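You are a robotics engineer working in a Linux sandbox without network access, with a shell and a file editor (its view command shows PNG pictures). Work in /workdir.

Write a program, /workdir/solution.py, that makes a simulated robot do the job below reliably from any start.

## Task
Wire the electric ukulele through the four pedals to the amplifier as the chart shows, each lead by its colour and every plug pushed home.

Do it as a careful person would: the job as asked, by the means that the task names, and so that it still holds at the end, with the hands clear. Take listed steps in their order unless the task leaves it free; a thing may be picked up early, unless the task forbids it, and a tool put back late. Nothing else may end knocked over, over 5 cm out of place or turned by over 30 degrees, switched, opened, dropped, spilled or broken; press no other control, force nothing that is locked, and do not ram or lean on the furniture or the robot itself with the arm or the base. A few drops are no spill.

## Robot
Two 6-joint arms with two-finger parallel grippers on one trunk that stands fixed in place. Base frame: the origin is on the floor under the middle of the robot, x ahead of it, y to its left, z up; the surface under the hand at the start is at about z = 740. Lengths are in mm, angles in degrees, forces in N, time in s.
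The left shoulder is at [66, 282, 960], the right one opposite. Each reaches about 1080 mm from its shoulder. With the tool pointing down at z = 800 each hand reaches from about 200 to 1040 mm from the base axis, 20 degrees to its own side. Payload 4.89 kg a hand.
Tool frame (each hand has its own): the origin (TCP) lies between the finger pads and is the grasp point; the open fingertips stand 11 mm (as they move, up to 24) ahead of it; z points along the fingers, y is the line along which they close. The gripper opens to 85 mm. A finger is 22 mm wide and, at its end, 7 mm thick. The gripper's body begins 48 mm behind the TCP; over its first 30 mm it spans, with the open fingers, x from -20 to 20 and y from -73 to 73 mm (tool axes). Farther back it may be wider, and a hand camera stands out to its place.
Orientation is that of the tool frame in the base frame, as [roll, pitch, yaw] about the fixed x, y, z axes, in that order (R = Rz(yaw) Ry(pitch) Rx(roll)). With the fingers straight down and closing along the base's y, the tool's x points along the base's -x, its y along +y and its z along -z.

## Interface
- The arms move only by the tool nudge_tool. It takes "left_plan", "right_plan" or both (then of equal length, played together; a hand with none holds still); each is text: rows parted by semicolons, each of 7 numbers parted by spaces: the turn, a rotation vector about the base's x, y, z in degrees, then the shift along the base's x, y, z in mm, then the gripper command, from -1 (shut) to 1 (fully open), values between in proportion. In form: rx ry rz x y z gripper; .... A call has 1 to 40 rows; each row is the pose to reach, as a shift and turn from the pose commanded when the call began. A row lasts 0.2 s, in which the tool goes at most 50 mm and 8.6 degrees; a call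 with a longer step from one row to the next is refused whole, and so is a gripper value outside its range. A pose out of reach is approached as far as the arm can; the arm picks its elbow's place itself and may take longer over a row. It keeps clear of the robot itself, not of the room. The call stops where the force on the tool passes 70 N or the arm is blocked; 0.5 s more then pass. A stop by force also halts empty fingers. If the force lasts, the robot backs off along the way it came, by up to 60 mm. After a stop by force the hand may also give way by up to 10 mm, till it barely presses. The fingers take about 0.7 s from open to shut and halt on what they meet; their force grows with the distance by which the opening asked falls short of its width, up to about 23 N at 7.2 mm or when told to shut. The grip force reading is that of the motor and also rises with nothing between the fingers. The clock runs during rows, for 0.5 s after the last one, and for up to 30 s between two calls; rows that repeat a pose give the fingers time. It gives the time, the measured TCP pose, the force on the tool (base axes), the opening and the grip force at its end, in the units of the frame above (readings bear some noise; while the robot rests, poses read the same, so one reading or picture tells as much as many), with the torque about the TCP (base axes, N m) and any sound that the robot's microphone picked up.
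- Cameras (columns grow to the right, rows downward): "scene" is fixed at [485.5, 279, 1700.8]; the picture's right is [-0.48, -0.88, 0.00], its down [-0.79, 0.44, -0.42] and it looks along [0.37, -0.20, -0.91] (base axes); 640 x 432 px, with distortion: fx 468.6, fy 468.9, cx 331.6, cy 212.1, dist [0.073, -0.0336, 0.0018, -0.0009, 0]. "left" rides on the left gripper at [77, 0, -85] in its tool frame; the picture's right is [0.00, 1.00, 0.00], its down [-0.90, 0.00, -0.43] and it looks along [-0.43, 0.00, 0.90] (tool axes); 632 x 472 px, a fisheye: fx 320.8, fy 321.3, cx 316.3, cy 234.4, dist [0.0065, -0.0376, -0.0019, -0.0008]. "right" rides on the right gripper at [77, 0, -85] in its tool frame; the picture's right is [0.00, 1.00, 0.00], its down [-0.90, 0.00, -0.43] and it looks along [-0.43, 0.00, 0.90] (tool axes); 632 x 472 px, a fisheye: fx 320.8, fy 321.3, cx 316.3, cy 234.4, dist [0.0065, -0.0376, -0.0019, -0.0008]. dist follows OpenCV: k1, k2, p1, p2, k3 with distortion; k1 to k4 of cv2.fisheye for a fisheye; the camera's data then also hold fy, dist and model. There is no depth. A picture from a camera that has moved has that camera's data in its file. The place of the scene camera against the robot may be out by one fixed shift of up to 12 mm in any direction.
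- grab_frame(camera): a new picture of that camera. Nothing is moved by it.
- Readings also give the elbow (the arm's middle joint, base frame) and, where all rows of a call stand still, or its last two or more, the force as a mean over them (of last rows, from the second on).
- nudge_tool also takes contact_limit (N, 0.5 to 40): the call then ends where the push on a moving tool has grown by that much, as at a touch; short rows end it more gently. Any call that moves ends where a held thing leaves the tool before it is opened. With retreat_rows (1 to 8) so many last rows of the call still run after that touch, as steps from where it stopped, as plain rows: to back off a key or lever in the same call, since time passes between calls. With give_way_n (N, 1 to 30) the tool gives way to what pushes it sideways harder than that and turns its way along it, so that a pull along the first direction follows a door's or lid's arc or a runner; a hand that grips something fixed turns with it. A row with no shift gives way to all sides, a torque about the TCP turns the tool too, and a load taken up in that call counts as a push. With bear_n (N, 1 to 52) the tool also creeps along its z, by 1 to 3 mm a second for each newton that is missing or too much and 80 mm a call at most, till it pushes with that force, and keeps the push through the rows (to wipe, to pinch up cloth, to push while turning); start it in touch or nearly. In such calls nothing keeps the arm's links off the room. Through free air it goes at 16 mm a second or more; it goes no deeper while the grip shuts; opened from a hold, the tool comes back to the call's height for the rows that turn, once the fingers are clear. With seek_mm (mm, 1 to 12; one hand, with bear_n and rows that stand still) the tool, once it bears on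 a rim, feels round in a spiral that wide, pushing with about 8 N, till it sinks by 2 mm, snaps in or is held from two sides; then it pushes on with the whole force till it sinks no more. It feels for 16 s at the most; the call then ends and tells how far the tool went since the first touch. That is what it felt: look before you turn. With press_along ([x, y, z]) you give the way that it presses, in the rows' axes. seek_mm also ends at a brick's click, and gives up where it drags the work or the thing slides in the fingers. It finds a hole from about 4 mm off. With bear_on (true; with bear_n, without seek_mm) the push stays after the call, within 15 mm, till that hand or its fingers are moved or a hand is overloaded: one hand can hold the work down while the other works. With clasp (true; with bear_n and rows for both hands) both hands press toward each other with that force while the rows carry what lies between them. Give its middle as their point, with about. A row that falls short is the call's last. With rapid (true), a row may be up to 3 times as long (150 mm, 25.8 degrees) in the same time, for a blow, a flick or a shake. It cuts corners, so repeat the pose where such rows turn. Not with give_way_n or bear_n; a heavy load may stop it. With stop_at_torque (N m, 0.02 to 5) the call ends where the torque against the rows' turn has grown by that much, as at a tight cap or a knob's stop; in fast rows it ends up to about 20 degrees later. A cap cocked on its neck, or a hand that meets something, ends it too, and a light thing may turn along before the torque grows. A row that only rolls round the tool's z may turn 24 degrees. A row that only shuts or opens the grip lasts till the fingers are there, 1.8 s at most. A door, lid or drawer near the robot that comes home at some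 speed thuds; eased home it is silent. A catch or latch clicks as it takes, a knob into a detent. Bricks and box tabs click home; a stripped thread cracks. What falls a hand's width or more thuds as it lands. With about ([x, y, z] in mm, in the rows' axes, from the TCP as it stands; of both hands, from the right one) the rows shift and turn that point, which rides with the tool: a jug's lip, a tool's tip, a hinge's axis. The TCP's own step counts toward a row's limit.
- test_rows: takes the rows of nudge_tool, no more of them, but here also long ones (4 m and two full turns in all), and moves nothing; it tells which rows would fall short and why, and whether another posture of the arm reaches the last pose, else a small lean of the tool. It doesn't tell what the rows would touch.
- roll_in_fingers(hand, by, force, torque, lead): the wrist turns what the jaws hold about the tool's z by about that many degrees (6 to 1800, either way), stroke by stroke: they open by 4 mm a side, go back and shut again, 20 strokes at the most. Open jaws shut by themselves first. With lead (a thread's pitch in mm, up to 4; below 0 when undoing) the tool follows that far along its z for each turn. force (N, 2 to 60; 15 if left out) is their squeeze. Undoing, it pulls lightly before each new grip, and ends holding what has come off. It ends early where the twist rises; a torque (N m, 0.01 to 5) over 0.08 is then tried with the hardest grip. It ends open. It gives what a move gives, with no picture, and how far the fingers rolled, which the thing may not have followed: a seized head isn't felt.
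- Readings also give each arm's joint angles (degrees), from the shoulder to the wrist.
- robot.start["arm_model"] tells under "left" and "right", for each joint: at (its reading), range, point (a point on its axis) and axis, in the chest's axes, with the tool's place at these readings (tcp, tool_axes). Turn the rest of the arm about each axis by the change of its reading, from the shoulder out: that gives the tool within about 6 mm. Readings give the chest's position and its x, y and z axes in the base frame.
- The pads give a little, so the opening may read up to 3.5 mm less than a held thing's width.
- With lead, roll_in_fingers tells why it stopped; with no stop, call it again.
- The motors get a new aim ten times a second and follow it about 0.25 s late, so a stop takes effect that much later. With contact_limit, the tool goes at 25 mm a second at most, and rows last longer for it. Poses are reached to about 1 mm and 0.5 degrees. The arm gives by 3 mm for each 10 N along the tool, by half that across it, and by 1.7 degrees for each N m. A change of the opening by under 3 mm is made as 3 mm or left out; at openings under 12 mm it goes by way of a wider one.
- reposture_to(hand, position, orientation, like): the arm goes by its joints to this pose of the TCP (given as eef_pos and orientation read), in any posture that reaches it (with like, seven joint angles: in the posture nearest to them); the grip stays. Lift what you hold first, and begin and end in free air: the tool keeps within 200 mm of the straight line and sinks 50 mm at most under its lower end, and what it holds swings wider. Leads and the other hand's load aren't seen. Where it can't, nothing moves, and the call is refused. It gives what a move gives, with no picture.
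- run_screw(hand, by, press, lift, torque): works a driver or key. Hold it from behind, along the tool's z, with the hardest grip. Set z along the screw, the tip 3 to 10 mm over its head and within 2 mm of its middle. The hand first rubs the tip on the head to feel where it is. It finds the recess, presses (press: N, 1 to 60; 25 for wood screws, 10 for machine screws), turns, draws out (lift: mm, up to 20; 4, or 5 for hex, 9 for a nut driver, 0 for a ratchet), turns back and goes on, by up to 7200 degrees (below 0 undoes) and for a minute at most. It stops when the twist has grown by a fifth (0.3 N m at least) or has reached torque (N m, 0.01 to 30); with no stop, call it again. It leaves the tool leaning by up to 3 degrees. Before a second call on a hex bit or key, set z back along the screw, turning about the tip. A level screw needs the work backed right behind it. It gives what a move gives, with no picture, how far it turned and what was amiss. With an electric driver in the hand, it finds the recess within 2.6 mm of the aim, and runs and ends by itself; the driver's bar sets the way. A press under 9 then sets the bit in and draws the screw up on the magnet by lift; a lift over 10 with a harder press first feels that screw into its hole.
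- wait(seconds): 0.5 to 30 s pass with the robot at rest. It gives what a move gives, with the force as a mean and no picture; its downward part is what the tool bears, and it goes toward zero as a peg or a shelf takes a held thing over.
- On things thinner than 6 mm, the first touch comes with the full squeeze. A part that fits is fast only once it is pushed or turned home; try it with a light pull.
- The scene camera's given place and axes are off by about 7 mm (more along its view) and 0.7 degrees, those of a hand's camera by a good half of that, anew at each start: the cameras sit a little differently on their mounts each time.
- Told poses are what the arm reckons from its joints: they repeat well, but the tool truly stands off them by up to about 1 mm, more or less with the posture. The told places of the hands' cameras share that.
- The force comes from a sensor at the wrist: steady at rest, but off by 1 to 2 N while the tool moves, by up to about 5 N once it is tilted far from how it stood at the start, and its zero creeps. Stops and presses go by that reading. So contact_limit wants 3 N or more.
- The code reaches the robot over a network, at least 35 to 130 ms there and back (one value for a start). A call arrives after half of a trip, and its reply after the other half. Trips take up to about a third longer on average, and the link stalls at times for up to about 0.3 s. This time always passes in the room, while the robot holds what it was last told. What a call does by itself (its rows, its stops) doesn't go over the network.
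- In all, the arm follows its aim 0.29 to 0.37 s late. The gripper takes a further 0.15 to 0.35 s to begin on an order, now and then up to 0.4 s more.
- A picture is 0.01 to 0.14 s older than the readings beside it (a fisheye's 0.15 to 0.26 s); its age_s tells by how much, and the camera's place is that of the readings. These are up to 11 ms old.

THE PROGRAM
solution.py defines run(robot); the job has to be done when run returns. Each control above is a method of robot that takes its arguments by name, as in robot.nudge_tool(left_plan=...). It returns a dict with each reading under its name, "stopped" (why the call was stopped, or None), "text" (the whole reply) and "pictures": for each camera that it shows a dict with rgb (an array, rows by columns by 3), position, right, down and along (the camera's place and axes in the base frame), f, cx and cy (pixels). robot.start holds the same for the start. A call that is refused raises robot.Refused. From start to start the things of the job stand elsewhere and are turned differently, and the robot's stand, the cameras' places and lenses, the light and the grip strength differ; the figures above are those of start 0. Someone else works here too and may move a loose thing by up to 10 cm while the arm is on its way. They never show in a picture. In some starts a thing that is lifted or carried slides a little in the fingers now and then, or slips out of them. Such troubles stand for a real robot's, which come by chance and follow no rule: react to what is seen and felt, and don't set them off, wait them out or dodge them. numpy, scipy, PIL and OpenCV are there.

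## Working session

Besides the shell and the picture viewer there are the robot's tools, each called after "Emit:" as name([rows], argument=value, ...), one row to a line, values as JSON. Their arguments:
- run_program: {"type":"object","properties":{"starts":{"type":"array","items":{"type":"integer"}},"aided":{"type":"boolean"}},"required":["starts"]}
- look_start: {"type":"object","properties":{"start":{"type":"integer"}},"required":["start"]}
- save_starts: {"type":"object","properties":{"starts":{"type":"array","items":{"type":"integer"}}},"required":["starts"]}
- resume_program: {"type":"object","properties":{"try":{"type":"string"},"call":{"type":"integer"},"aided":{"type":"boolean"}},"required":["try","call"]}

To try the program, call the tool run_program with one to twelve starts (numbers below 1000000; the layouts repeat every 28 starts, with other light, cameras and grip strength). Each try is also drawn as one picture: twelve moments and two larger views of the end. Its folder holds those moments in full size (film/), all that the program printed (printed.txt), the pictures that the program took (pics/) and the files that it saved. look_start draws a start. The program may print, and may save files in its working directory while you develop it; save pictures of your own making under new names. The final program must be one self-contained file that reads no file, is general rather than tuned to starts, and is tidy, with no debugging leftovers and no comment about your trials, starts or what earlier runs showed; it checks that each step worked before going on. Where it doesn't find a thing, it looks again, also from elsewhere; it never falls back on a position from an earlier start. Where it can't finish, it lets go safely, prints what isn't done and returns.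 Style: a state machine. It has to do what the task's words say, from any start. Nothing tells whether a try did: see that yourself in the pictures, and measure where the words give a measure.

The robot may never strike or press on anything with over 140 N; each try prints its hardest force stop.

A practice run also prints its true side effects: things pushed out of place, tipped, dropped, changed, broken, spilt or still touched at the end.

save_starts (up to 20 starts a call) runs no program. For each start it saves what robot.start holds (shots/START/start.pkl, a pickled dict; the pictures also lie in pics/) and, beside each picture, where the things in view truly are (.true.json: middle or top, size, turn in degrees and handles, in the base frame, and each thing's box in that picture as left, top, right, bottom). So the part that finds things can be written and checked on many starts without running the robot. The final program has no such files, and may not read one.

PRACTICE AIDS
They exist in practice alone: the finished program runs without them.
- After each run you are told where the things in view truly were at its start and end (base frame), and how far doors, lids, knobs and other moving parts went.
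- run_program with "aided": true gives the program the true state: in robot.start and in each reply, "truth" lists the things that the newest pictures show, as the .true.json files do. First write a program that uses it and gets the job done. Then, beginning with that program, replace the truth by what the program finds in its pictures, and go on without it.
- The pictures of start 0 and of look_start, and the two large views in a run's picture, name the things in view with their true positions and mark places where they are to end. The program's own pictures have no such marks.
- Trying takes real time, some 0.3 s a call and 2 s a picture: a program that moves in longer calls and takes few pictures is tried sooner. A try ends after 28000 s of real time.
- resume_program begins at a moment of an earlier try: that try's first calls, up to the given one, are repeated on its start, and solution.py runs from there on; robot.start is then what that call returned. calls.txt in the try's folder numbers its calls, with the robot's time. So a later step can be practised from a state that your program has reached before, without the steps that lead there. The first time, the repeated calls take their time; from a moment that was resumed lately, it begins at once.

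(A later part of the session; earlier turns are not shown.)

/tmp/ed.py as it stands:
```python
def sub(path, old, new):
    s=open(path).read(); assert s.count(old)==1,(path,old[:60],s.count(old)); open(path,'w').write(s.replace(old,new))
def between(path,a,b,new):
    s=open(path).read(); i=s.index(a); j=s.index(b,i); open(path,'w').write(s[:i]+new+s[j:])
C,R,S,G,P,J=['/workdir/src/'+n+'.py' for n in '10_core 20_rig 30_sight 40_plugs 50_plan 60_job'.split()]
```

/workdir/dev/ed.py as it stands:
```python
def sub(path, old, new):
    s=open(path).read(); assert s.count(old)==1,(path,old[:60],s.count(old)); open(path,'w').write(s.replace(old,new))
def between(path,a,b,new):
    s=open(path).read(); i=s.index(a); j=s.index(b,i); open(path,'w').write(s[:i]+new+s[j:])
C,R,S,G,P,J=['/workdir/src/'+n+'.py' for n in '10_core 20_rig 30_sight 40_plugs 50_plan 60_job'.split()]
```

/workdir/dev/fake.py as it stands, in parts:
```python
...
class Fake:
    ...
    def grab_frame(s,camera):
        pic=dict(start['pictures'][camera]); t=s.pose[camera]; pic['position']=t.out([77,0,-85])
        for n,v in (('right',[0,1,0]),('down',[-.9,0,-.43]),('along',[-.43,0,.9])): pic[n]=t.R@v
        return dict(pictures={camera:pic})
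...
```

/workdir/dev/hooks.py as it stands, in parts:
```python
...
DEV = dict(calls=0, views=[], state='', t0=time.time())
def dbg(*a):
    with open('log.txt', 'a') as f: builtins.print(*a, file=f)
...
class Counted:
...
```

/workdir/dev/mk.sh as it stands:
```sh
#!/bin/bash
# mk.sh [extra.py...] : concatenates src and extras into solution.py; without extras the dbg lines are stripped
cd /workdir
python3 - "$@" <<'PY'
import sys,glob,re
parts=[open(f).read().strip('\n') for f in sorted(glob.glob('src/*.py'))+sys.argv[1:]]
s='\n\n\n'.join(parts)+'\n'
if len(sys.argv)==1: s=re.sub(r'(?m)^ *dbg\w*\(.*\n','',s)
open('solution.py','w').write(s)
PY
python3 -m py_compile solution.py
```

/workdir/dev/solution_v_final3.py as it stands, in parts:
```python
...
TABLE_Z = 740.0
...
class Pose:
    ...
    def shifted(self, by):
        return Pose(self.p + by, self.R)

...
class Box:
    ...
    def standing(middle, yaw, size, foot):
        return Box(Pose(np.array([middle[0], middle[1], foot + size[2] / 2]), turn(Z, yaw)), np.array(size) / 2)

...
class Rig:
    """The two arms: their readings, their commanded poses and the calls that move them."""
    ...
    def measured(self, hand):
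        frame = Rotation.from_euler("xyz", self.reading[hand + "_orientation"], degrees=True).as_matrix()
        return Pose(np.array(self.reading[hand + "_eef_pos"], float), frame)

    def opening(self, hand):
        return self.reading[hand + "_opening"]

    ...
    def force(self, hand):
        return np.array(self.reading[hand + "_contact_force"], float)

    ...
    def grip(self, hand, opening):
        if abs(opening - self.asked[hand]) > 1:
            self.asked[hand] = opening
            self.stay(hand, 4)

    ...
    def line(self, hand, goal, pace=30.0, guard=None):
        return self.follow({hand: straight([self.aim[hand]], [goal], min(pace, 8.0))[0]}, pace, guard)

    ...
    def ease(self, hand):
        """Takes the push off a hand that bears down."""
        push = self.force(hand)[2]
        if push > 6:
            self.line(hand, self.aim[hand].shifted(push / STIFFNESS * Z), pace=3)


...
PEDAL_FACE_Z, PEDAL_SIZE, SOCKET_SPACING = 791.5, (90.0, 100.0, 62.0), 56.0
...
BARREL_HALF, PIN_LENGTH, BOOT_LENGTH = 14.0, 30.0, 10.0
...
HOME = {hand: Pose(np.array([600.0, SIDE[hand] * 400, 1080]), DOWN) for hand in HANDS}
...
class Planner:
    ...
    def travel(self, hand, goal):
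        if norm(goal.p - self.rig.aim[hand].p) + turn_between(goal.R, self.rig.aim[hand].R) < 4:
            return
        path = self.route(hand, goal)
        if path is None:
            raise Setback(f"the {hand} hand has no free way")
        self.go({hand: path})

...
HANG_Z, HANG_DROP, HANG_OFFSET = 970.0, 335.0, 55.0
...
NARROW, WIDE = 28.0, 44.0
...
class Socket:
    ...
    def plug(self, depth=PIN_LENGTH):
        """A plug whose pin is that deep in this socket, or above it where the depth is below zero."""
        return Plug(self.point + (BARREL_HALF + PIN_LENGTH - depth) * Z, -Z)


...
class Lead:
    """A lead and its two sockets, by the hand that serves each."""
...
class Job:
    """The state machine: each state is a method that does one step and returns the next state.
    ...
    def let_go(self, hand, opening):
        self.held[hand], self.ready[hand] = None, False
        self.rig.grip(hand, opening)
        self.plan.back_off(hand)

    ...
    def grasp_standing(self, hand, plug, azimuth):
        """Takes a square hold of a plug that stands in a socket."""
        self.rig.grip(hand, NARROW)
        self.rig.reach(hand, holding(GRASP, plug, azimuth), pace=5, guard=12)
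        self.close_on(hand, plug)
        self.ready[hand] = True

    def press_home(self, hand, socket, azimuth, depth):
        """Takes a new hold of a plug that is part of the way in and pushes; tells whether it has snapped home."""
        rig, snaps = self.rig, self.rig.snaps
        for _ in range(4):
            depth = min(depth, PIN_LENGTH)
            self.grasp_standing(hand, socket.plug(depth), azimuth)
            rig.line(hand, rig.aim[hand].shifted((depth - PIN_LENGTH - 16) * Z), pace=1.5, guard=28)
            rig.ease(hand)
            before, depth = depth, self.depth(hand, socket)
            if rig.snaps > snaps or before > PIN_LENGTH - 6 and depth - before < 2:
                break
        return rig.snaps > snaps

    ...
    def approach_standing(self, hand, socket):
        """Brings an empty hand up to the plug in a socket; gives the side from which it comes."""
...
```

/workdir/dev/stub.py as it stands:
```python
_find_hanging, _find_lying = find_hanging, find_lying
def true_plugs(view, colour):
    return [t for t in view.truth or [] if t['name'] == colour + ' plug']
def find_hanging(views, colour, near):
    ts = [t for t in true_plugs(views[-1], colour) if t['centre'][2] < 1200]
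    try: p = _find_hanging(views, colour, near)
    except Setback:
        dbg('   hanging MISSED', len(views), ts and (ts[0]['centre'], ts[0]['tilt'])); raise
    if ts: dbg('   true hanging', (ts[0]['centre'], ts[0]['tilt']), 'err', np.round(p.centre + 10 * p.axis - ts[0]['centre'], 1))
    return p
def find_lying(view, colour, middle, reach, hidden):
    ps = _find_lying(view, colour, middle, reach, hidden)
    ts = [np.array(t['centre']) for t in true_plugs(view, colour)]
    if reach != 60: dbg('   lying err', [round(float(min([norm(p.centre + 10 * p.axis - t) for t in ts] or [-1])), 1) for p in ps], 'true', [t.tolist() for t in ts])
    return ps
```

View /tmp/a.png

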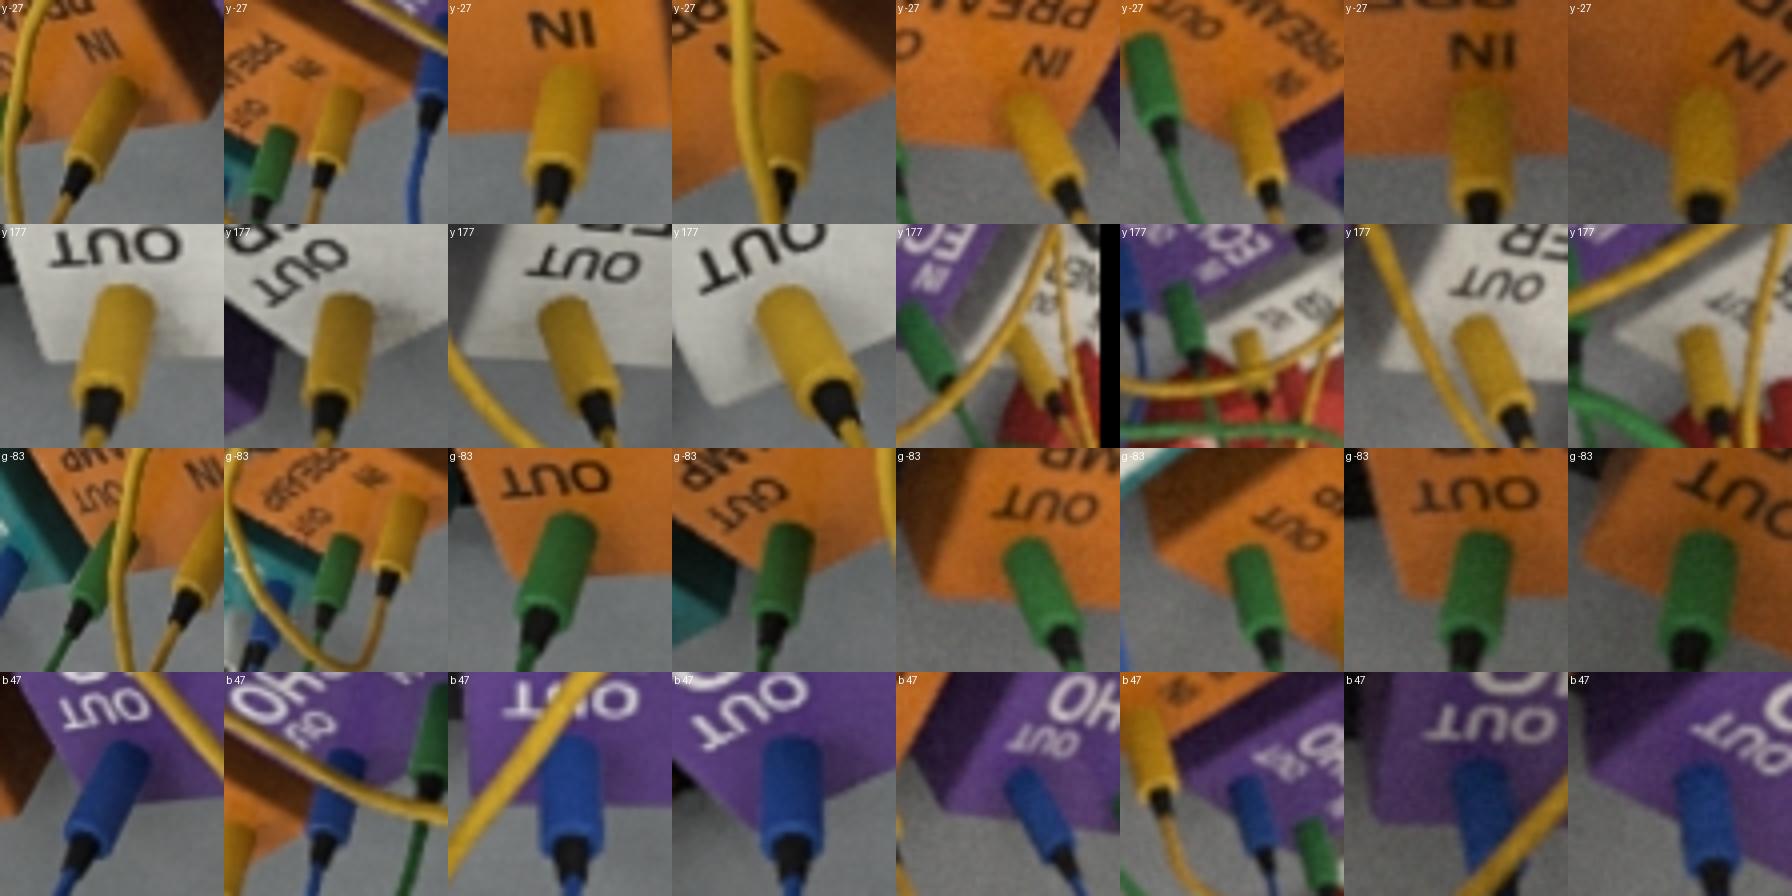

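```bash
cd /workdir && grep -n "PEDAL_\w* *=\|PEDAL_TOP\|PEDALS *=" src/*.py | head; awk '$2>640 && $2<960' runs/049_start1430/calls.txt | tr '\n' ';' | sed 's/ s nudge_tool/n/g; s/ s grab_frame/G/g; s/ s wait/w/g'
cat > dev/y.py <<'EOF'
def run(robot):
    r = Counted(robot); job = Job(r); DEV['job'] = job; rig = job.rig
    def z(tag):
        t = r.grab_frame(camera='scene')['truth']
        dbg(tag, [(a['name'], a['centre'], a.get('tilt')) for a in t if 'yellow plug' in a['name']])
    s = Socket('orange', np.array([713., -27., 790.5]), True)
    job.lead = Lead('yellow', {'left': s, 'right': s}, 0); job.station = np.array([828., 0, HANG_Z])
    for y in (205, 75, -55, -185): job.plan.solid[y] = Box.standing((684, y), 0, PEDAL_SIZE, TABLE_Z)
    for y in (233, 177, 103, 47, -83, -157, -213): job.plan.solid[y, 0] = Box.standing((713, y), 0, (14, 14, 42), 790.5)
    z('before')
    az = job.approach_standing('right', s)
    job.grasp_standing('right', s.plug(), az)
    DEV['state'] = 'x'; t = r.grab_frame(camera='right')['truth']; dbg('gripped', [(a['name'], a['centre']) for a in t if 'yellow plug' in a['name']])
    rig.line('right', rig.aim['right'].shifted(-16 * Z), pace=1.5, guard=28); dbg('snaps', rig.snaps, rig.force('right')); rig.ease('right')
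    job.let_go('right', NARROW); job.plan.travel('right', HOME['right'])
    z('after')
EOF
dev/mk.sh dev/hooks.py dev/y.py
```

```text
src/30_sight.py:116:PEDALS = ("white", "purple", "orange", "teal")
212 657.0n;213 663.6n;214 663.6G;215 669.0n;216 669.1G;217 670.9n;218 672.1n;219 677.1n;220 679.0n;221 688.1n;222 691.1n;223 694.4n;224 694.4G;225 695.9n;226 695.9G;227 697.8n;228 708.3n;229 710.0n;230 719.0n;231 721.7n;232 724.1n;233 727.2n;234 727.3G;235 731.8n;236 734.1n;237 734.1G;238 740.6n;239 742.6n;240 744.5n;241 765.7n;242 769.4n;243 782.5n;244 791.1n;245 792.9n;246 796.8n;247 796.8G;248 800.2w;249 800.2G;250 802.7n;251 802.8G;252 805.0n;253 805.0G;254 807.8n;255 807.9G;256 810.0n;257 826.6n;258 828.2n;259 830.0n;260 834.3n;261 836.8n;262 836.8G;263 840.1w;264 840.2G;265 842.9n;266 843.0G;267 844.9n;268 845.0G;269 847.7n;270 847.8G;271 849.9n;272 867.6n;273 874.8n;274 874.9G;275 880.3n;276 880.4G;277 882.2n;278 889.3n;279 891.1n;280 900.2n;281 902.7n;282 906.0n;283 906.0G;284 907.5n;285 907.5G;286 909.4n;287 921.2n;288 923.1n;289 924.4n;290 926.2n;291 931.6n;292 933.5n;293 934.7n;294 936.5n;295 939.8n;296 941.4n;297 943.7n;298 952.8n;299 956.0n;300 958.3n;
```

```bash
cd /workdir && sed -n 112,125p src/30_sight.py
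```

```text
# ------------------------------------------------------------------------------------------ pedals

PEDALS = ("white", "purple", "orange", "teal")
PEDAL_FACE_Z, PEDAL_SIZE, SOCKET_SPACING = 791.5, (90.0, 100.0, 62.0), 56.0


def find_pedal(views, colour):
    """The two sockets of the pedal of that colour, the left one first."""
    face = grid([-10, 20, 35], [-42, 0, 42], [PEDAL_FACE_Z]).reshape(-1, 3)
    rim = np.vstack([grid(*axes, [PEDAL_FACE_Z]).reshape(-1, 3)
                     for axes in (([-58, 58], [-35, 0, 35]), ([-25, 25], [-70, 70]))])
    fits = []
```

```bash
cd /workdir && sed -i 's/790\.5/791.5/g' dev/y.py && dev/mk.sh dev/hooks.py dev/y.py
```

```text
(no output)
```

Emit:
resume_program(try="049_start1430", call=379, aided=true)

```text
start 1430: the program ran to its end; ended at 1225 s after 13 calls; force stops 0; side effects: none; picture: runs/050_start1430/film.png
truly, at the start (base frame, mm): red lead middle [960.0, -104.0, 743.0]; red plug middle [851.0, -59.0, 747.0], turned -100.0 degrees; red plug middle [843.0, -109.0, 747.0], turned -100.0 degrees; yellow lead middle [915.0, 164.0, 743.0]; yellow plug middle [829.0, 244.0, 747.0], turned -121.0 degrees; yellow plug middle [804.0, 201.0, 747.0], turned -121.0 degrees; green lead middle [926.0, -227.0, 743.0]; green plug middle [824.0, -167.0, 747.0], turned -108.0 degrees; green plug middle [809.0, -215.0, 747.0], turned -108.0 degrees; blue lead middle [971.0, 63.0, 744.0]; blue plug middle [866.0, 124.0, 747.0], turned -113.0 degrees; blue plug middle [860.0, 82.0, 747.0], turned -110.0 degrees; white lead middle [927.0, 14.0, 745.0]; white plug middle [812.0, 36.0, 747.0], turned -90.0 degrees; white plug middle [812.0, -14.0, 747.0], turned -89.0 degrees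; practice amplifier middle [685.0, -359.0, 795.0], turned -104.0 degrees
truly, at the end (base frame, mm): red lead middle [732.0, 292.0, 898.0]; red plug middle [772.0, 330.0, 782.0], turned -72.0 degrees; red plug middle [713.0, 233.0, 796.0], turned 161.0 degrees; yellow lead middle [675.0, 73.0, 843.0]; yellow plug middle [713.0, 177.0, 796.0], turned 52.0 degrees; yellow plug middle [713.0, -27.0, 796.0], turned -124.0 degrees; green lead middle [681.0, 14.0, 845.0]; green plug middle [713.0, 103.0, 796.0], turned -1.0 degrees; green plug middle [713.0, -83.0, 796.0], turned 111.0 degrees; blue lead middle [756.0, -48.0, 868.0]; blue plug middle [713.0, 47.0, 796.0], turned -142.0 degrees; blue plug middle [713.0, -157.0, 796.0], turned -2.0 degrees; white lead middle [671.0, -268.0, 901.0]; white plug middle [713.0, -213.0, 796.0], turned 40.0 degrees; white plug middle [725.0, -334.0, 844.0], turned -113.0 degrees; practice amplifier middle [685.0, -359.0, 795.0], turned -104.0 degrees
```

```bash
cd /workdir && cat runs/050_start1430/log.txt; cp dev/solution_v_final3.py solution.py
```

```text
before [('yellow plug', [713.0, 177.0, 796.0], 0), ('yellow plug', [713.0, -27.0, 797.0], 0)]
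closed right 13.9 [ 3.7  0.1 16.6] [0.644 0.    0.765]
gripped [('yellow plug', [713.0, 177.0, 796.0]), ('yellow plug', [713.0, -27.0, 797.0])]
   [9]  stopped in row 12 (right hand): the force on the tool changed by as much as was asked; the commanded pose now lies on the row's line, as far along as the tool got
snaps 0 [-3.5 -0.8  2.8]
after [('yellow plug', [713.0, 177.0, 796.0], 0), ('yellow plug', [713.0, -27.0, 796.0], 0)]
```

```bash
cd /workdir && cat > dev/x.py <<'EOF'
def AT(job,name):
    if name=='find' and job.lead.colour=='green': return False
_call=Rig.call
def call(self, rows, **o):
    s=_call(self, rows, **o)
    if DEV['state']=='insert' and DEV['job'].lead.colour=='yellow':
        h=list(rows)[0]
        dbg('   call',DEV['calls'],list(rows),o.get('contact_limit'),o.get('seek_mm'),self.aim[h].p.round(1),self.opening(h),self.force(h),self.reading.get('heard'),[a['centre'] for a in self.reading.get('truth',[]) if a['name']=='yellow plug'])
    return s
Rig.call=call
EOF
dev/mk.sh dev/hooks.py dev/x.py
```

```text
(no output)
```

Emit:
run_program(starts=[1430], aided=true)

```text
start 1430: the program ran to its end; ended at 908 s after 290 calls; force stops 0; side effects: none; picture: runs/051_start1430/film.png
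truly, at the start (base frame, mm): red lead middle [960.0, -104.0, 743.0]; red plug middle [851.0, -59.0, 747.0], turned -100.0 degrees; red plug middle [843.0, -109.0, 747.0], turned -100.0 degrees; yellow lead middle [915.0, 164.0, 743.0]; yellow plug middle [829.0, 244.0, 747.0], turned -121.0 degrees; yellow plug middle [804.0, 201.0, 747.0], turned -121.0 degrees; green lead middle [926.0, -227.0, 743.0]; green plug middle [824.0, -167.0, 747.0], turned -108.0 degrees; green plug middle [809.0, -215.0, 747.0], turned -108.0 degrees; blue lead middle [971.0, 63.0, 744.0]; blue plug middle [866.0, 124.0, 747.0], turned -113.0 degrees; blue plug middle [860.0, 82.0, 747.0], turned -110.0 degrees; white lead middle [927.0, 14.0, 745.0]; white plug middle [812.0, 36.0, 747.0], turned -90.0 degrees; white plug middle [812.0, -14.0, 747.0], turned -89.0 degrees; practice amplifier middle [685.0, -359.0, 795.0], turned -104.0 degrees
truly, at the end (base frame, mm): red lead middle [733.0, 291.0, 900.0]; red plug middle [772.0, 330.0, 782.0], turned -57.0 degrees; red plug middle [713.0, 233.0, 796.0], turned 162.0 degrees; yellow lead middle [683.0, 72.0, 879.0]; yellow plug middle [713.0, 177.0, 796.0], turned 69.0 degrees; yellow plug middle [713.0, -27.0, 796.0], turned -142.0 degrees; green lead middle [926.0, -227.0, 743.0]; green plug middle [824.0, -167.0, 747.0], turned -108.0 degrees; green plug middle [809.0, -215.0, 747.0], turned -108.0 degrees; blue lead middle [676.0, -54.0, 851.0]; blue plug middle [713.0, -157.0, 796.0], turned -5.0 degrees; blue plug middle [713.0, 47.0, 796.0], turned -138.0 degrees; white lead middle [672.0, -267.0, 902.0]; white plug middle [713.0, -213.0, 796.0], turned 41.0 degrees; white plug middle [725.0, -334.0, 844.0], turned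 -117.0 degrees; practice amplifier middle [685.0, -359.0, 795.0], turned -104.0 degrees
[290] END time 908.4 real 832
```

```bash
cd /workdir && cp dev/solution_v_final3.py solution.py; grep -n "insert yellow" -A70 runs/051_start1430/log.txt | cut -c1-220 | tail -60
```

```text
93:[270] t=831 real=756 insert yellow
94-   call 271 ['left', 'right'] 15.0 None [ 816.2   87.2 1033.2] 14.4 [1.1 0.8 0.3] None [[823.0, 82.0, 1008.0], [827.0, -88.0, 1023.0]]
95-   call 272 ['left', 'right'] 15.0 None [705.9 175.  980.7] 14.4 [ 1.2  1.  -0.2] None [[714.0, 177.0, 956.0], [753.0, 6.0, 958.0]]
96-   call 274 ['left', 'right'] 15.0 None [705.9 175.  870.7] 14.4 [1.1 1.3 0. ] None [[714.0, 177.0, 846.0], [753.0, 6.0, 918.0]]
97-hold [-0.8  0.1  1.7] [-0.6  0.1  1.5] 0.54 0.54
98-marks [(array([0.6, 0.6, 0. ]), np.float64(0.98))]
99-   call 276 ['left'] 8 None [706.5 175.5 855.7] 14.4 [ 0.9  1.3 -0.3] None [[715.0, 178.0, 831.0], [753.0, 6.0, 918.0]]
100-   call 277 ['left'] None 4 [703.8 175.2 820. ] 14.4 [1.1 0.  1.4] snap [[713.0, 177.0, 796.0], [753.0, 6.0, 918.0]]
101-PUSHED yellow left 190 0 depth 30.4 snap [1.1 0.  1.4] [[-1.8, -0.6, -28.8]]
102-   call 278 ['left'] None None [703.8 175.2 820. ] 28.1 [1.  1.1 0.1] None [[713.0, 177.0, 796.0], [753.0, 6.0, 918.0]]
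103-   call 279 ['left'] 15.0 None [ 651.   166.1 1000. ] 28.1 [ 0.8  1.5 -0.3] None [[713.0, 177.0, 796.0], [753.0, 6.0, 918.0]]
104-   call 280 ['left'] None None [ 600.  400. 1080.] 28.1 [ 0.  -0.3 -0.6] None [[713.0, 177.0, 796.0], [753.0, 6.0, 918.0]]
105:[280] t=881 real=806 insert yellow
106-   call 281 ['left', 'right'] 15.0 None [ 600.   400.5 1080.3] 28.1 [ 0.  -0.4 -0.5] None [[713.0, 177.0, 796.0], [713.0, -27.0, 898.0]]
107-   call 283 ['right'] None None [706.7 -28.6 870.8] 14.4 [-1.8 -1.7  0.3] None [[713.0, 177.0, 796.0], [713.0, -26.0, 846.0]]
108-hold [-1.4  0.8  2.1] [-0.7  0.6  1.5] 0.52 0.51
109-marks [(array([0.6, 0.3, 0. ]), np.float64(0.98))]
110-   call 285 ['right'] 8 None [707.3 -28.3 855.8] 14.4 [-1.4 -1.6  0.3] None [[713.0, 177.0, 796.0], [713.0, -26.0, 832.0]]
111-   call 286 ['right'] 8 None [707.3 -28.3 855.8] 14.4 [-1.7 -1.8  0.4] None [[713.0, 177.0, 796.0], [714.0, -27.0, 832.0]]
112-   call 287 ['right'] None 4 [706.3 -29.3 819.7] 14.4 [-2.8 -2.6  2.2] snap [[713.0, 177.0, 796.0], [713.0, -27.0, 796.0]]
113-PUSHED yellow right -160 0 depth 30.9 snap [-2.8 -2.6  2.2] [[-1.0, -0.3, -18.6]]
114-   call 288 ['right'] None None [706.3 -29.3 819.7] 28.1 [-1.6 -2.   0.6] None [[713.0, 177.0, 796.0], [713.0, -27.0, 796.0]]
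115-   call 289 ['right'] 15.0 None [ 656.5  -47.5 1000. ] 28.1 [-1.4 -2.4 -0.4] None [[713.0, 177.0, 796.0], [713.0, -27.0, 796.0]]
116-   call 290 ['right'] None None [ 600. -400. 1080.] 28.1 [-0.7  0.1 -0.3] None [[713.0, 177.0, 796.0], [713.0, -27.0, 796.0]]
117-[290] t=908 real=832 find green
118-!! [290] END time 908.4 real 832
```

```bash
cd /workdir && cat > dev/y.py <<'EOF'
def run(robot):
    r = Counted(robot); job = Job(r); DEV['job'] = job; rig = job.rig
    def z(tag):
        dbg(tag, rig.measured('right').p, rig.opening('right'), rig.force('right'), rig.reading.get('heard'), rig.reading.get('stopped'), [a['centre'] for a in r.grab_frame(camera='right')['truth'] if 'yellow plug' in a['name']])
    z('start'); dbg(robot.start.get('text'))
    rig.asked['right'] = 0
    rig.ease('right'); z('eased')
    rig.grip('right', NARROW); z('open')
EOF
dev/mk.sh dev/hooks.py dev/y.py
```

```text
(no output)
```

Emit:
resume_program(try="049_start1430", call=295, aided=true)

```text
start 1430: the program ran to its end; ended at 944 s after 5 calls; force stops 0; side effects: none; picture: runs/052_start1430/film.png
truly, at the start (base frame, mm): red lead middle [960.0, -104.0, 743.0]; red plug middle [851.0, -59.0, 747.0], turned -100.0 degrees; red plug middle [843.0, -109.0, 747.0], turned -100.0 degrees; yellow lead middle [915.0, 164.0, 743.0]; yellow plug middle [829.0, 244.0, 747.0], turned -121.0 degrees; yellow plug middle [804.0, 201.0, 747.0], turned -121.0 degrees; green lead middle [926.0, -227.0, 743.0]; green plug middle [824.0, -167.0, 747.0], turned -108.0 degrees; green plug middle [809.0, -215.0, 747.0], turned -108.0 degrees; blue lead middle [971.0, 63.0, 744.0]; blue plug middle [866.0, 124.0, 747.0], turned -113.0 degrees; blue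 plug middle [860.0, 82.0, 747.0], turned -110.0 degrees; white lead middle [927.0, 14.0, 745.0]; white plug middle [812.0, 36.0, 747.0], turned -90.0 degrees; white plug middle [812.0, -14.0, 747.0], turned -89.0 degrees; practice amplifier middle [685.0, -359.0, 795.0], turned -104.0 degrees
truly, at the end (base frame, mm): red lead middle [732.0, 292.0, 898.0]; red plug middle [772.0, 330.0, 782.0], turned -72.0 degrees; red plug middle [713.0, 233.0, 796.0], turned 161.0 degrees; yellow lead middle [685.0, 74.0, 884.0]; yellow plug middle [713.0, 177.0, 796.0], turned 52.0 degrees; yellow plug middle [713.0, -27.0, 797.0], turned -124.0 degrees; green lead middle [926.0, -227.0, 743.0]; green plug middle [824.0, -167.0, 747.0], turned -108.0 degrees; green plug middle [809.0, -215.0, 747.0], turned -108.0 degrees; blue lead middle [756.0, -48.0, 868.0]; blue plug middle [713.0, 47.0, 796.0], turned -142.0 degrees; blue plug middle [713.0, -157.0, 796.0], turned -2.0 degrees; white lead middle [671.0, -268.0, 901.0]; white plug middle [713.0, -213.0, 796.0], turned 40.0 degrees; white plug middle [725.0, -334.0, 844.0], turned -113.0 degrees; practice amplifier middle [685.0, -359.0, 795.0], turned -104.0 degrees
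```

```bash
cd /workdir && cp dev/solution_v_final3.py solution.py; cut -c1-400 runs/052_start1430/log.txt
```

```text
start [706.6 -28.5 818.3] 14.4 [-5.8 -7.1 26.3] snap None [[713.0, 177.0, 796.0], [713.0, -27.0, 797.0]]
time: 939.8
left_eef_pos: [599.0, 399.5, 1081.5]
left_orientation: [-180.0, 0.1, 180.0]
left_contact_force: [-0.7, 0.3, -0.4]
left_mean force: [-0.51, 0.31, -0.55]
left_moment: [-0.02, -0.09, -0.01]
left_opening: 27.6
left_grasp_force: 0.0
left_joint angles: [-12.2, 4.8, 0.0, 94.1, 98.9, 89.9, -12.2]
left_elbow: [95.9, 420.9, 1383.1]
right_eef_pos: [706.6, -28.5, 818.3]
right_orientation: [180.0, 40.7, -159.8]
right_contact_force: [-5.8, -7.1, 26.3]
right_mean force: [-5.69, -7.14, 26.29]
right_moment: [0.15, -0.13, 0.22]
right_opening: 14.4
right_grasp_force: 30.1
right_joint angles: [21.2, 44.3, 0.0, 102.5, 187.4, 90.6, 0.7]
right_elbow: [333.9, -306.0, 1264.0]
right joints allow a turn about the tool's z of: [170.0, -170.0]
chest position: [-0.6, 0.0, 959.9]
chest axes: [[1.0, 0.0, 0.0007], [0.0, 1.0, 0.0001], [-0.0007, -0.0001, 1.0]]
heard: snap
eased [706.7 -28.5 818.3] 14.4 [-3.9 -6.  11.1] None None [[713.0, 177.0, 796.0], [713.0, -27.0, 797.0]]
open [706.7 -28.6 818.3] 28.1 [-1.4 -1.9 -0.1] None None [[713.0, 177.0, 796.0], [713.0, -27.0, 797.0]]
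```

```bash
cd /workdir && cat > dev/e.py <<'EOF'
from ed import *
sub(J,"(depth - PIN_LENGTH - 16) * Z","(depth - PIN_LENGTH - 24) * Z")
EOF
dev/py e.py; cat dev/inject3.py; cat dev/inject2.py | head -70
```

```text
SEEN = {}; RND = []
def AT(job, name):
    if not job.lead: return
    rig = job.rig
    if not RND:
        RND.append(np.random.default_rng(int(abs(rig.robot.start['left_eef_pos'][0] * 10 + rig.robot.start['right_eef_pos'][1] * 1000)))); r = RND[0]
        RND.append(dict(zip(LEAD_COLOURS, r.permutation([1, 2, 1, 2, 0]))))
    c = job.lead.colour; k = (c, name); SEEN[k] = n = SEEN.get(k, 0) + 1
    if name == 'take' and n == RND[1][c]:
        h = [h for h in HANDS if job.held[h]][0]
        dbg('INJECT slip', c, h, name, rig.aim[h].p.round()); rig.grip(h, 24); rig.wait(1); rig.grip(h, 0)
        return job.decide
SEEN = {}; RND = []
def AT(job, name):
    if not job.lead: return
    rig = job.rig
    if not RND:
        RND.append(np.random.default_rng(int(abs(rig.robot.start['left_eef_pos'][0] * 10 + rig.robot.start['right_eef_pos'][1] * 1000)))); r = RND[0]
        for l in job.leads:
            for s in l.sockets.values():
                if s.device in LOOSE:
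                    d = heading(r.uniform(0, 360)) * r.uniform(60, 100); s.point = s.point + d
                    b = job.plan.solid[s.device]; b.pose = b.pose.shifted(d); dbg('INJECT moved', s.device, d.round())
        RND.append(dict(zip(LEAD_COLOURS, r.permutation(['last', 'aloft', 'pair', 'slide', 'slide']))))
    r = RND[0]; c = job.lead.colour; k = (c, name); SEEN[k] = n = SEEN.get(k, 0) + 1; ev = RND[1][c]
    def slip(h):
        dbg('INJECT slip', c, h, name, rig.aim[h].p.round()); rig.grip(h, 24); rig.wait(1); rig.grip(h, 0)
    if name == 'pick_up' and n == 1 and ev == 'slide':
        d = heading(r.uniform(0, 360)) * r.uniform(40, 100); p = job.pinch; dbg('INJECT lead moved', d.round())
        p.pose = p.pose.shifted(d); p.plug = Plug(p.plug.centre + d, p.plug.axis); p.spot = p.spot + d
    if name == 'insert' and n == 2 and ev == 'last':
        slip([h for h in HANDS if job.held[h]][0]); return job.decide
    if name == 'take' and n == 1 and ev == 'aloft':
        h = [h for h in HANDS if job.held[h]][0]; slip(h); return job.decide
    if name == 'insert' and n == 1 and ev == 'pair':
        slip(HANDS[r.integers(2)]); return job.decide
    if name == 'insert' and n == 1 and ev == 'slide':
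        for h in HANDS:
            p = job.held[h]; d = r.uniform(-6, 6, 3) * [1, 0, 1]; a = r.uniform(-12, 12); dbg('INJECT slide', h, d.round(1), round(a))
            job.held[h] = Plug(p.centre + d, turn(Y, a) @ p.axis)
```

```bash
cd /workdir && dev/mk.sh dev/hooks.py dev/stub.py dev/inject2.py
```

```text
(no output)
```

Emit:
run_program(starts=[530,533,536,539,542,545,548,551], aided=true)

```text
start 530: the program ran to its end; ended at 1419 s after 443 calls; force stops 0; side effects: none; picture: runs/053_start530/film.png
truly, at the start (base frame, mm): red lead middle [948.0, -92.0, 743.0]; red plug middle [835.0, -59.0, 747.0], turned -94.0 degrees; red plug middle [831.0, -109.0, 747.0], turned -94.0 degrees; yellow lead middle [922.0, 189.0, 743.0]; yellow plug middle [812.0, 230.0, 747.0], turned -98.0 degrees; yellow plug middle [805.0, 181.0, 747.0], turned -98.0 degrees; green lead middle [968.0, -189.0, 743.0]; green plug middle [859.0, -163.0, 747.0], turned -90.0 degrees; green plug middle [859.0, -213.0, 747.0], turned -90.0 degrees; blue lead middle [963.0, 105.0, 743.0]; blue plug middle [849.0, 123.0, 747.0], turned -89.0 degrees; blue plug middle [849.0, 73.0, 747.0], turned -89.0 degrees; white lead middle [912.0, -13.0, 743.0]; white plug middle [802.0, 29.0, 747.0], turned -99.0 degrees; white plug middle [794.0, -21.0, 747.0], turned -99.0 degrees; electric ukulele middle [919.0, 374.0, 763.0], turned 173.0 degrees
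truly, at the end (base frame, mm): red lead middle [687.0, 294.0, 896.0]; red plug middle [699.0, 349.0, 782.0], turned -58.0 degrees; red plug middle [713.0, 233.0, 796.0], turned 158.0 degrees; yellow lead middle [668.0, 65.0, 853.0]; yellow plug middle [713.0, 177.0, 796.0], turned 67.0 degrees; yellow plug middle [713.0, -27.0, 796.0], turned -93.0 degrees; green lead middle [747.0, 20.0, 880.0]; green plug middle [713.0, 103.0, 796.0], turned -75.0 degrees; green plug middle [713.0, -83.0, 796.0], turned -14.0 degrees; blue lead middle [672.0, -56.0, 844.0]; blue plug middle [713.0, 47.0, 796.0], turned 23.0 degrees; blue plug middle [713.0, -157.0, 796.0], turned -165.0 degrees; white lead middle [761.0, -272.0, 879.0]; white plug middle [713.0, -213.0, 796.0], turned 20.0 degrees; white plug middle [692.0, -333.0, 844.0], turned 136.0 degrees; practice amplifier middle [663.0, -370.0, 795.0], turned -84.0 degrees
[443] All leads are wired.
[443] END time 1418.5 real 1348

start 533: the program ran to its end; ended at 1524 s after 483 calls; force stops 0; side effects: none; picture: runs/053_start533/film.png
truly, at the start (base frame, mm): red lead middle [972.0, 21.0, 743.0]; red plug middle [854.0, 29.0, 747.0], turned -82.0 degrees; red plug middle [862.0, -20.0, 747.0], turned -82.0 degrees; yellow lead middle [982.0, 336.0, 743.0]; yellow plug middle [865.0, 327.0, 747.0], turned -73.0 degrees; yellow plug middle [879.0, 279.0, 747.0], turned -73.0 degrees; green lead middle [919.0, -108.0, 743.0]; green plug middle [806.0, -75.0, 747.0], turned -94.0 degrees; green plug middle [803.0, -125.0, 747.0], turned -94.0 degrees; blue lead middle [933.0, 235.0, 743.0]; blue plug middle [816.0, 229.0, 747.0], turned -75.0 degrees; blue plug middle [829.0,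 181.0, 747.0], turned -75.0 degrees; white lead middle [930.0, 125.0, 743.0]; white plug middle [812.0, 135.0, 747.0], turned -83.0 degrees; white plug middle [819.0, 86.0, 747.0], turned -83.0 degrees; practice amplifier middle [735.0, -241.0, 795.0], turned -65.0 degrees
truly, at the end (base frame, mm): red lead middle [688.0, 385.0, 897.0]; red plug middle [705.0, 437.0, 782.0], turned 34.0 degrees; red plug middle [713.0, 333.0, 796.0], turned -138.0 degrees; yellow lead middle [746.0, 189.0, 870.0]; yellow plug middle [713.0, 277.0, 796.0], turned 55.0 degrees; yellow plug middle [713.0, 73.0, 796.0], turned 123.0 degrees; green lead middle [749.0, 104.0, 882.0]; green plug middle [713.0, 17.0, 796.0], turned 105.0 degrees; green plug middle [713.0, 203.0, 796.0], turned -27.0 degrees; blue lead middle [758.0, 47.0, 861.0]; blue plug middle [713.0, 147.0, 796.0], turned -152.0 degrees; blue plug middle [713.0, -57.0, 796.0], turned 19.0 degrees; white lead middle [728.0, -181.0, 859.0]; white plug middle [713.0, -113.0, 796.0], turned 24.0 degrees; white plug middle [750.0, -196.0, 847.0], turned 59.0 degrees; practice amplifier middle [735.0, -241.0, 795.0], turned -65.0 degrees
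[371] pick_up: no green plug is seen where a hand can take it
[483] Not done: these leads are not home at both ends: white
[483] END time 1523.6 real 1336

start 536: the program ran to its end; ended at 1628 s after 522 calls; force stops 0; side effects: none; picture: runs/053_start536/film.png
truly, at the start (base frame, mm): red lead middle [911.0, -109.0, 743.0]; red plug middle [798.0, -74.0, 747.0], turned -95.0 degrees; red plug middle [794.0, -124.0, 747.0], turned -95.0 degrees; yellow lead middle [947.0, 290.0, 743.0]; yellow plug middle [832.0, 266.0, 747.0], turned -66.0 degrees; yellow plug middle [852.0, 220.0, 747.0], turned -66.0 degrees; green lead middle [918.0, -211.0, 743.0]; green plug middle [806.0, -174.0, 747.0], turned -96.0 degrees; green plug middle [801.0, -224.0, 747.0], turned -96.0 degrees; blue lead middle [929.0, 151.0, 743.0]; blue plug middle [811.0, 162.0, 747.0], turned -83.0 degrees; blue plug middle [818.0, 113.0, 747.0], turned -83.0 degrees; white lead middle [945.0, 74.0, 743.0]; white plug middle [828.0, 59.0, 747.0], turned -70.0 degrees; white plug middle [845.0, 12.0, 747.0], turned -70.0 degrees; practice amplifier middle [735.0, -350.0, 795.0], turned -98.0 degrees
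truly, at the end (base frame, mm): red lead middle [683.0, 293.0, 895.0]; red plug middle [699.0, 348.0, 782.0], turned -55.0 degrees; red plug middle [713.0, 233.0, 796.0], turned 161.0 degrees; yellow lead middle [741.0, 89.0, 864.0]; yellow plug middle [713.0, -27.0, 796.0], turned -93.0 degrees; yellow plug middle [713.0, 177.0, 796.0], turned 24.0 degrees; green lead middle [748.0, 2.0, 824.0]; green plug middle [713.0, -83.0, 796.0], turned 160.0 degrees; green plug middle [713.0, 103.0, 796.0], turned -69.0 degrees; blue lead middle [680.0, -56.0, 842.0]; blue plug middle [713.0, 47.0, 796.0], turned 74.0 degrees; blue plug middle [713.0, -157.0, 796.0], turned -159.0 degrees; white lead middle [706.0, -271.0, 904.0]; white plug middle [772.0, -321.0, 844.0], turned -94.0 degrees; white plug middle [713.0, -213.0, 796.0], turned -167.0 degrees; practice amplifier middle [735.0, -350.0, 795.0], turned -98.0 degrees
[413] take: the hanging yellow plug is not seen
[423] take: the hanging yellow plug is not seen
[433] take: the hanging yellow plug is not seen
[522] All leads are wired.
[522] END time 1628.4 real 1506

start 539: the program ran to its end; ended at 1545 s after 474 calls; force stops 0; side effects: none; picture: runs/053_start539/film.png
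truly, at the start (base frame, mm): red lead middle [957.0, -108.0, 743.0]; red plug middle [842.0, -79.0, 747.0], turned -92.0 degrees; red plug middle [841.0, -129.0, 747.0], turned -92.0 degrees; yellow lead middle [959.0, 285.0, 743.0]; yellow plug middle [847.0, 251.0, 747.0], turned -60.0 degrees; yellow plug middle [871.0, 207.0, 747.0], turned -60.0 degrees; green lead middle [954.0, -242.0, 743.0]; green plug middle [847.0, -194.0, 747.0], turned -102.0 degrees; green plug middle [836.0, -243.0, 747.0], turned -102.0 degrees; blue lead middle [950.0, 137.0, 743.0]; blue plug middle [833.0, 127.0, 747.0], turned -72.0 degrees; blue plug middle [848.0, 79.0, 747.0], turned -72.0 degrees; white lead middle [945.0, -2.0, 743.0]; white plug middle [830.0, 24.0, 747.0], turned -91.0 degrees; white plug middle [830.0, -26.0, 747.0], turned -91.0 degrees; practice amplifier middle [740.0, -359.0, 795.0], turned -70.0 degrees
truly, at the end (base frame, mm): red lead middle [724.0, 303.0, 819.0]; red plug middle [725.0, 345.0, 785.0], turned 138.0 degrees; red plug middle [713.0, 233.0, 796.0], turned 148.0 degrees; yellow lead middle [748.0, 76.0, 855.0]; yellow plug middle [713.0, 177.0, 796.0], turned -160.0 degrees; yellow plug middle [713.0, -27.0, 796.0], turned 100.0 degrees; green lead middle [688.0, 16.0, 889.0]; green plug middle [713.0, 103.0, 796.0], turned -17.0 degrees; green plug middle [713.0, -83.0, 796.0], turned 123.0 degrees; blue lead middle [757.0, -56.0, 845.0]; blue plug middle [713.0, -157.0, 796.0], turned 179.0 degrees; blue plug middle [713.0, 47.0, 796.0], turned 30.0 degrees; white lead middle [717.0, -243.0, 922.0]; white plug middle [713.0, -213.0, 796.0], turned -57.0 degrees; white plug middle [759.0, -316.0, 844.0], turned 161.0 degrees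; practice amplifier middle [740.0, -359.0, 795.0], turned -70.0 degrees
[222] pick_up: the left hand could not lift the blue plug
[474] Not done: these leads are not home at both ends: red
[474] END time 1544.8 real 1365

start 542: the program ran to its end; ended at 934 s after 299 calls; force stops 0; side effects: blue patch is still touched; picture: runs/053_start542/film.png
truly, at the start (base frame, mm): red lead middle [972.0, -52.0, 743.0]; red plug middle [855.0, -66.0, 747.0], turned -74.0 degrees; red plug middle [872.0, -114.0, 747.0], turned -69.0 degrees; yellow lead middle [1009.0, 247.0, 743.0]; yellow plug middle [893.0, 234.0, 747.0], turned -71.0 degrees; yellow plug middle [909.0, 186.0, 747.0], turned -71.0 degrees; green lead middle [1006.0, -163.0, 743.0]; green plug middle [889.0, -172.0, 747.0], turned -74.0 degrees; green plug middle [903.0, -220.0, 747.0], turned -74.0 degrees; blue lead middle [1009.0, 126.0, 743.0]; blue plug middle [892.0, 126.0, 747.0], turned -77.0 degrees; blue plug middle [903.0, 77.0, 747.0], turned -77.0 degrees; white lead middle [965.0, 22.0, 743.0]; white plug middle [848.0, 39.0, 747.0], turned -89.0 degrees; white plug middle [852.0, -11.0, 747.0], turned -83.0 degrees; practice amplifier middle [773.0, -356.0, 795.0], turned -75.0 degrees
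truly, at the end (base frame, mm): red lead middle [746.0, 297.0, 895.0]; red plug middle [763.0, 233.0, 796.0], turned -54.0 degrees; red plug middle [778.0, 344.0, 782.0], turned 137.0 degrees; yellow lead middle [1009.0, 247.0, 743.0]; yellow plug middle [893.0, 234.0, 747.0], turned -71.0 degrees; yellow plug middle [909.0, 186.0, 747.0], turned -71.0 degrees; green lead middle [1005.0, -164.0, 743.0]; green plug middle [887.0, -173.0, 747.0], turned -75.0 degrees; green plug middle [902.0, -220.0, 747.0], turned -73.0 degrees; blue lead middle [743.0, -54.0, 902.0]; blue plug middle [763.0, 46.0, 798.0], turned 15.0 degrees; blue plug middle [763.0, -156.0, 808.0], turned -147.0 degrees; white lead middle [751.0, -251.0, 923.0]; white plug middle [763.0, -213.0, 796.0], turned -3.0 degrees; white plug middle [796.0, -315.0, 844.0], turned -124.0 degrees; practice amplifier middle [773.0, -356.0, 795.0], turned -75.0 degrees
[296] insert: the right hand is caught on a cable
[299] Not done: these leads are not home at both ends: yellow, green
[299] END time 934.4 real 875

start 545: the program ran to its end; ended at 3669 s after 1030 calls; force stops 0; side effects: none; picture: runs/053_start545/film.png
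truly, at the start (base frame, mm): red lead middle [932.0, -52.0, 744.0]; red plug middle [816.0, -23.0, 747.0], turned -92.0 degrees; red plug middle [817.0, -72.0, 747.0], turned -90.0 degrees; yellow lead middle [962.0, 319.0, 743.0]; yellow plug middle [846.0, 303.0, 747.0], turned -70.0 degrees; yellow plug middle [863.0, 256.0, 747.0], turned -70.0 degrees; green lead middle [940.0, -113.0, 744.0]; green plug middle [824.0, -120.0, 747.0], turned -77.0 degrees; green plug middle [835.0, -170.0, 747.0], turned -73.0 degrees; blue lead middle [939.0, 195.0, 743.0]; blue plug middle [822.0, 186.0, 747.0], turned -73.0 degrees; blue plug middle [836.0, 138.0, 747.0], turned -73.0 degrees; white lead middle [934.0, 29.0, 743.0]; white plug middle [827.0, 79.0, 747.0], turned -103.0 degrees; white plug middle [816.0, 30.0, 747.0], turned -103.0 degrees; practice amplifier middle [688.0, -313.0, 795.0], turned -97.0 degrees
truly, at the end (base frame, mm): red lead middle [704.0, 349.0, 890.0]; red plug middle [686.0, 396.0, 782.0], turned -161.0 degrees; red plug middle [713.0, 283.0, 796.0], turned -151.0 degrees; yellow lead middle [667.0, 125.0, 849.0]; yellow plug middle [713.0, 23.0, 796.0], turned -48.0 degrees; yellow plug middle [713.0, 227.0, 796.0], turned 70.0 degrees; green lead middle [693.0, 68.0, 891.0]; green plug middle [713.0, 153.0, 796.0], turned -41.0 degrees; green plug middle [713.0, -33.0, 796.0], turned 115.0 degrees; blue lead middle [673.0, -3.0, 830.0]; blue plug middle [713.0, 97.0, 796.0], turned -37.0 degrees; blue plug middle [713.0, -107.0, 796.0], turned -157.0 degrees; white lead middle [828.0, -191.0, 830.0]; white plug middle [713.0, -163.0, 796.0], turned -22.0 degrees; white plug middle [854.0, -251.0, 747.0], turned -47.0 degrees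; practice amplifier middle [688.0, -313.0, 795.0], turned -97.0 degrees
[122] insert: the amplifier's socket is not seen
[130] insert: the amplifier's socket is not seen
[138] insert: the amplifier's socket is not seen
[492] insert: the amplifier's socket is not seen
[500] insert: the amplifier's socket is not seen
[508] insert: the amplifier's socket is not seen
[551] insert: the amplifier's socket is not seen
[559] insert: the amplifier's socket is not seen
[567] insert: the amplifier's socket is not seen
[608] insert: the amplifier's socket is not seen
[616] insert: the amplifier's socket is not seen
[624] insert: the amplifier's socket is not seen
[666] insert: the amplifier's socket is not seen
[674] insert: the amplifier's socket is not seen
[682] insert: the amplifier's socket is not seen
[727] insert: the amplifier's socket is not seen
[735] insert: the amplifier's socket is not seen
[743] insert: the amplifier's socket is not seen
[786] insert: the amplifier's socket is not seen
[794] insert: the amplifier's socket is not seen
[802] insert: the amplifier's socket is not seen
[846] insert: the amplifier's socket is not seen
[854] insert: the amplifier's socket is not seen
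[862] insert: the amplifier's socket is not seen
[907] insert: the amplifier's socket is not seen
[915] insert: the amplifier's socket is not seen
[923] insert: the amplifier's socket is not seen
[965] insert: the amplifier's socket is not seen
[973] insert: the amplifier's socket is not seen
[981] insert: the amplifier's socket is not seen
[1024] insert: the amplifier's socket is not seen
[1030] Not done: these leads are not home at both ends: white
[1030] END time 3669.2 real 3537

start 548: the program ran to its end; ended at 1587 s after 497 calls; force stops 0; side effects: none; picture: runs/053_start548/film.png
truly, at the start (base frame, mm): red lead middle [936.0, -161.0, 743.0]; red plug middle [819.0, -169.0, 747.0], turned -74.0 degrees; red plug middle [833.0, -217.0, 747.0], turned -74.0 degrees; yellow lead middle [997.0, 103.0, 743.0]; yellow plug middle [884.0, 136.0, 747.0], turned -97.0 degrees; yellow plug middle [880.0, 87.0, 747.0], turned -92.0 degrees; green lead middle [996.0, -291.0, 743.0]; green plug middle [881.0, -264.0, 747.0], turned -91.0 degrees; green plug middle [880.0, -314.0, 747.0], turned -91.0 degrees; blue lead middle [933.0, 40.0, 743.0]; blue plug middle [816.0, 34.0, 747.0], turned -75.0 degrees; blue plug middle [829.0, -14.0, 747.0], turned -75.0 degrees; white lead middle [943.0, -64.0, 743.0]; white plug middle [825.0, -70.0, 747.0], turned -75.0 degrees; white plug middle [838.0, -118.0, 747.0], turned -75.0 degrees; practice amplifier middle [691.0, -447.0, 795.0], turned -83.0 degrees
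truly, at the end (base frame, mm): red lead middle [696.0, 204.0, 819.0]; red plug middle [689.0, 247.0, 785.0], turned 133.0 degrees; red plug middle [713.0, 133.0, 796.0], turned 157.0 degrees; yellow lead middle [674.0, -29.0, 844.0]; yellow plug middle [713.0, 77.0, 796.0], turned 63.0 degrees; yellow plug middle [713.0, -127.0, 796.0], turned -135.0 degrees; green lead middle [691.0, -89.0, 894.0]; green plug middle [713.0, 3.0, 796.0], turned -25.0 degrees; green plug middle [713.0, -183.0, 796.0], turned -158.0 degrees; blue lead middle [754.0, -154.0, 834.0]; blue plug middle [713.0, -53.0, 796.0], turned -165.0 degrees; blue plug middle [713.0, -257.0, 796.0], turned 35.0 degrees; white lead middle [658.0, -362.0, 878.0]; white plug middle [713.0, -313.0, 796.0], turned -55.0 degrees; white plug middle [720.0, -409.0, 844.0], turned -124.0 degrees; practice amplifier middle [691.0, -447.0, 795.0], turned -83.0 degrees
[51] pick_up: no white plug is seen where a hand can take it
[384] pick_up: no green plug is seen where a hand can take it
[497] Not done: these leads are not home at both ends: red
[497] END time 1587.0 real 1370

start 551: the program ran to its end; ended at 1570 s after 501 calls; force stops 0; side effects: none; picture: runs/053_start551/film.png
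truly, at the start (base frame, mm): red lead middle [955.0, -160.0, 743.0]; red plug middle [837.0, -162.0, 747.0], turned -77.0 degrees; red plug middle [849.0, -211.0, 747.0], turned -77.0 degrees; yellow lead middle [916.0, 113.0, 743.0]; yellow plug middle [801.0, 135.0, 747.0], turned -88.0 degrees; yellow plug middle [803.0, 85.0, 747.0], turned -88.0 degrees; green lead middle [946.0, -242.0, 743.0]; green plug middle [830.0, -263.0, 747.0], turned -68.0 degrees; green plug middle [849.0, -309.0, 747.0], turned -68.0 degrees; blue lead middle [915.0, 0.0, 743.0]; blue plug middle [800.0, 23.0, 747.0], turned -89.0 degrees; blue plug middle [801.0, -27.0, 747.0], turned -89.0 degrees; white lead middle [963.0, -66.0, 743.0]; white plug middle [845.0, -67.0, 747.0], turned -77.0 degrees; white plug middle [856.0, -116.0, 747.0], turned -77.0 degrees; practice amplifier middle [710.0, -469.0, 795.0], turned -85.0 degrees
truly, at the end (base frame, mm): red lead middle [724.0, 201.0, 892.0]; red plug middle [691.0, 231.0, 782.0], turned -113.0 degrees; red plug middle [713.0, 133.0, 796.0], turned 49.0 degrees; yellow lead middle [692.0, -21.0, 860.0]; yellow plug middle [713.0, -127.0, 796.0], turned -84.0 degrees; yellow plug middle [713.0, 77.0, 796.0], turned 157.0 degrees; green lead middle [670.0, -87.0, 838.0]; green plug middle [713.0, 3.0, 796.0], turned -55.0 degrees; green plug middle [713.0, -183.0, 796.0], turned 111.0 degrees; blue lead middle [678.0, -151.0, 831.0]; blue plug middle [713.0, -53.0, 796.0], turned -56.0 degrees; blue plug middle [713.0, -257.0, 796.0], turned 122.0 degrees; white lead middle [766.0, -354.0, 903.0]; white plug middle [713.0, -313.0, 796.0], turned -97.0 degrees; white plug middle [740.0, -432.0, 844.0], turned -160.0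 degrees; practice amplifier middle [710.0, -469.0, 795.0], turned -85.0 degrees
[321] take: the hanging yellow plug is not seen
[331] take: the hanging yellow plug is not seen
[341] take: the hanging yellow plug is not seen
[501] All leads are wired.
[501] END time 1570.0 real 1465
```

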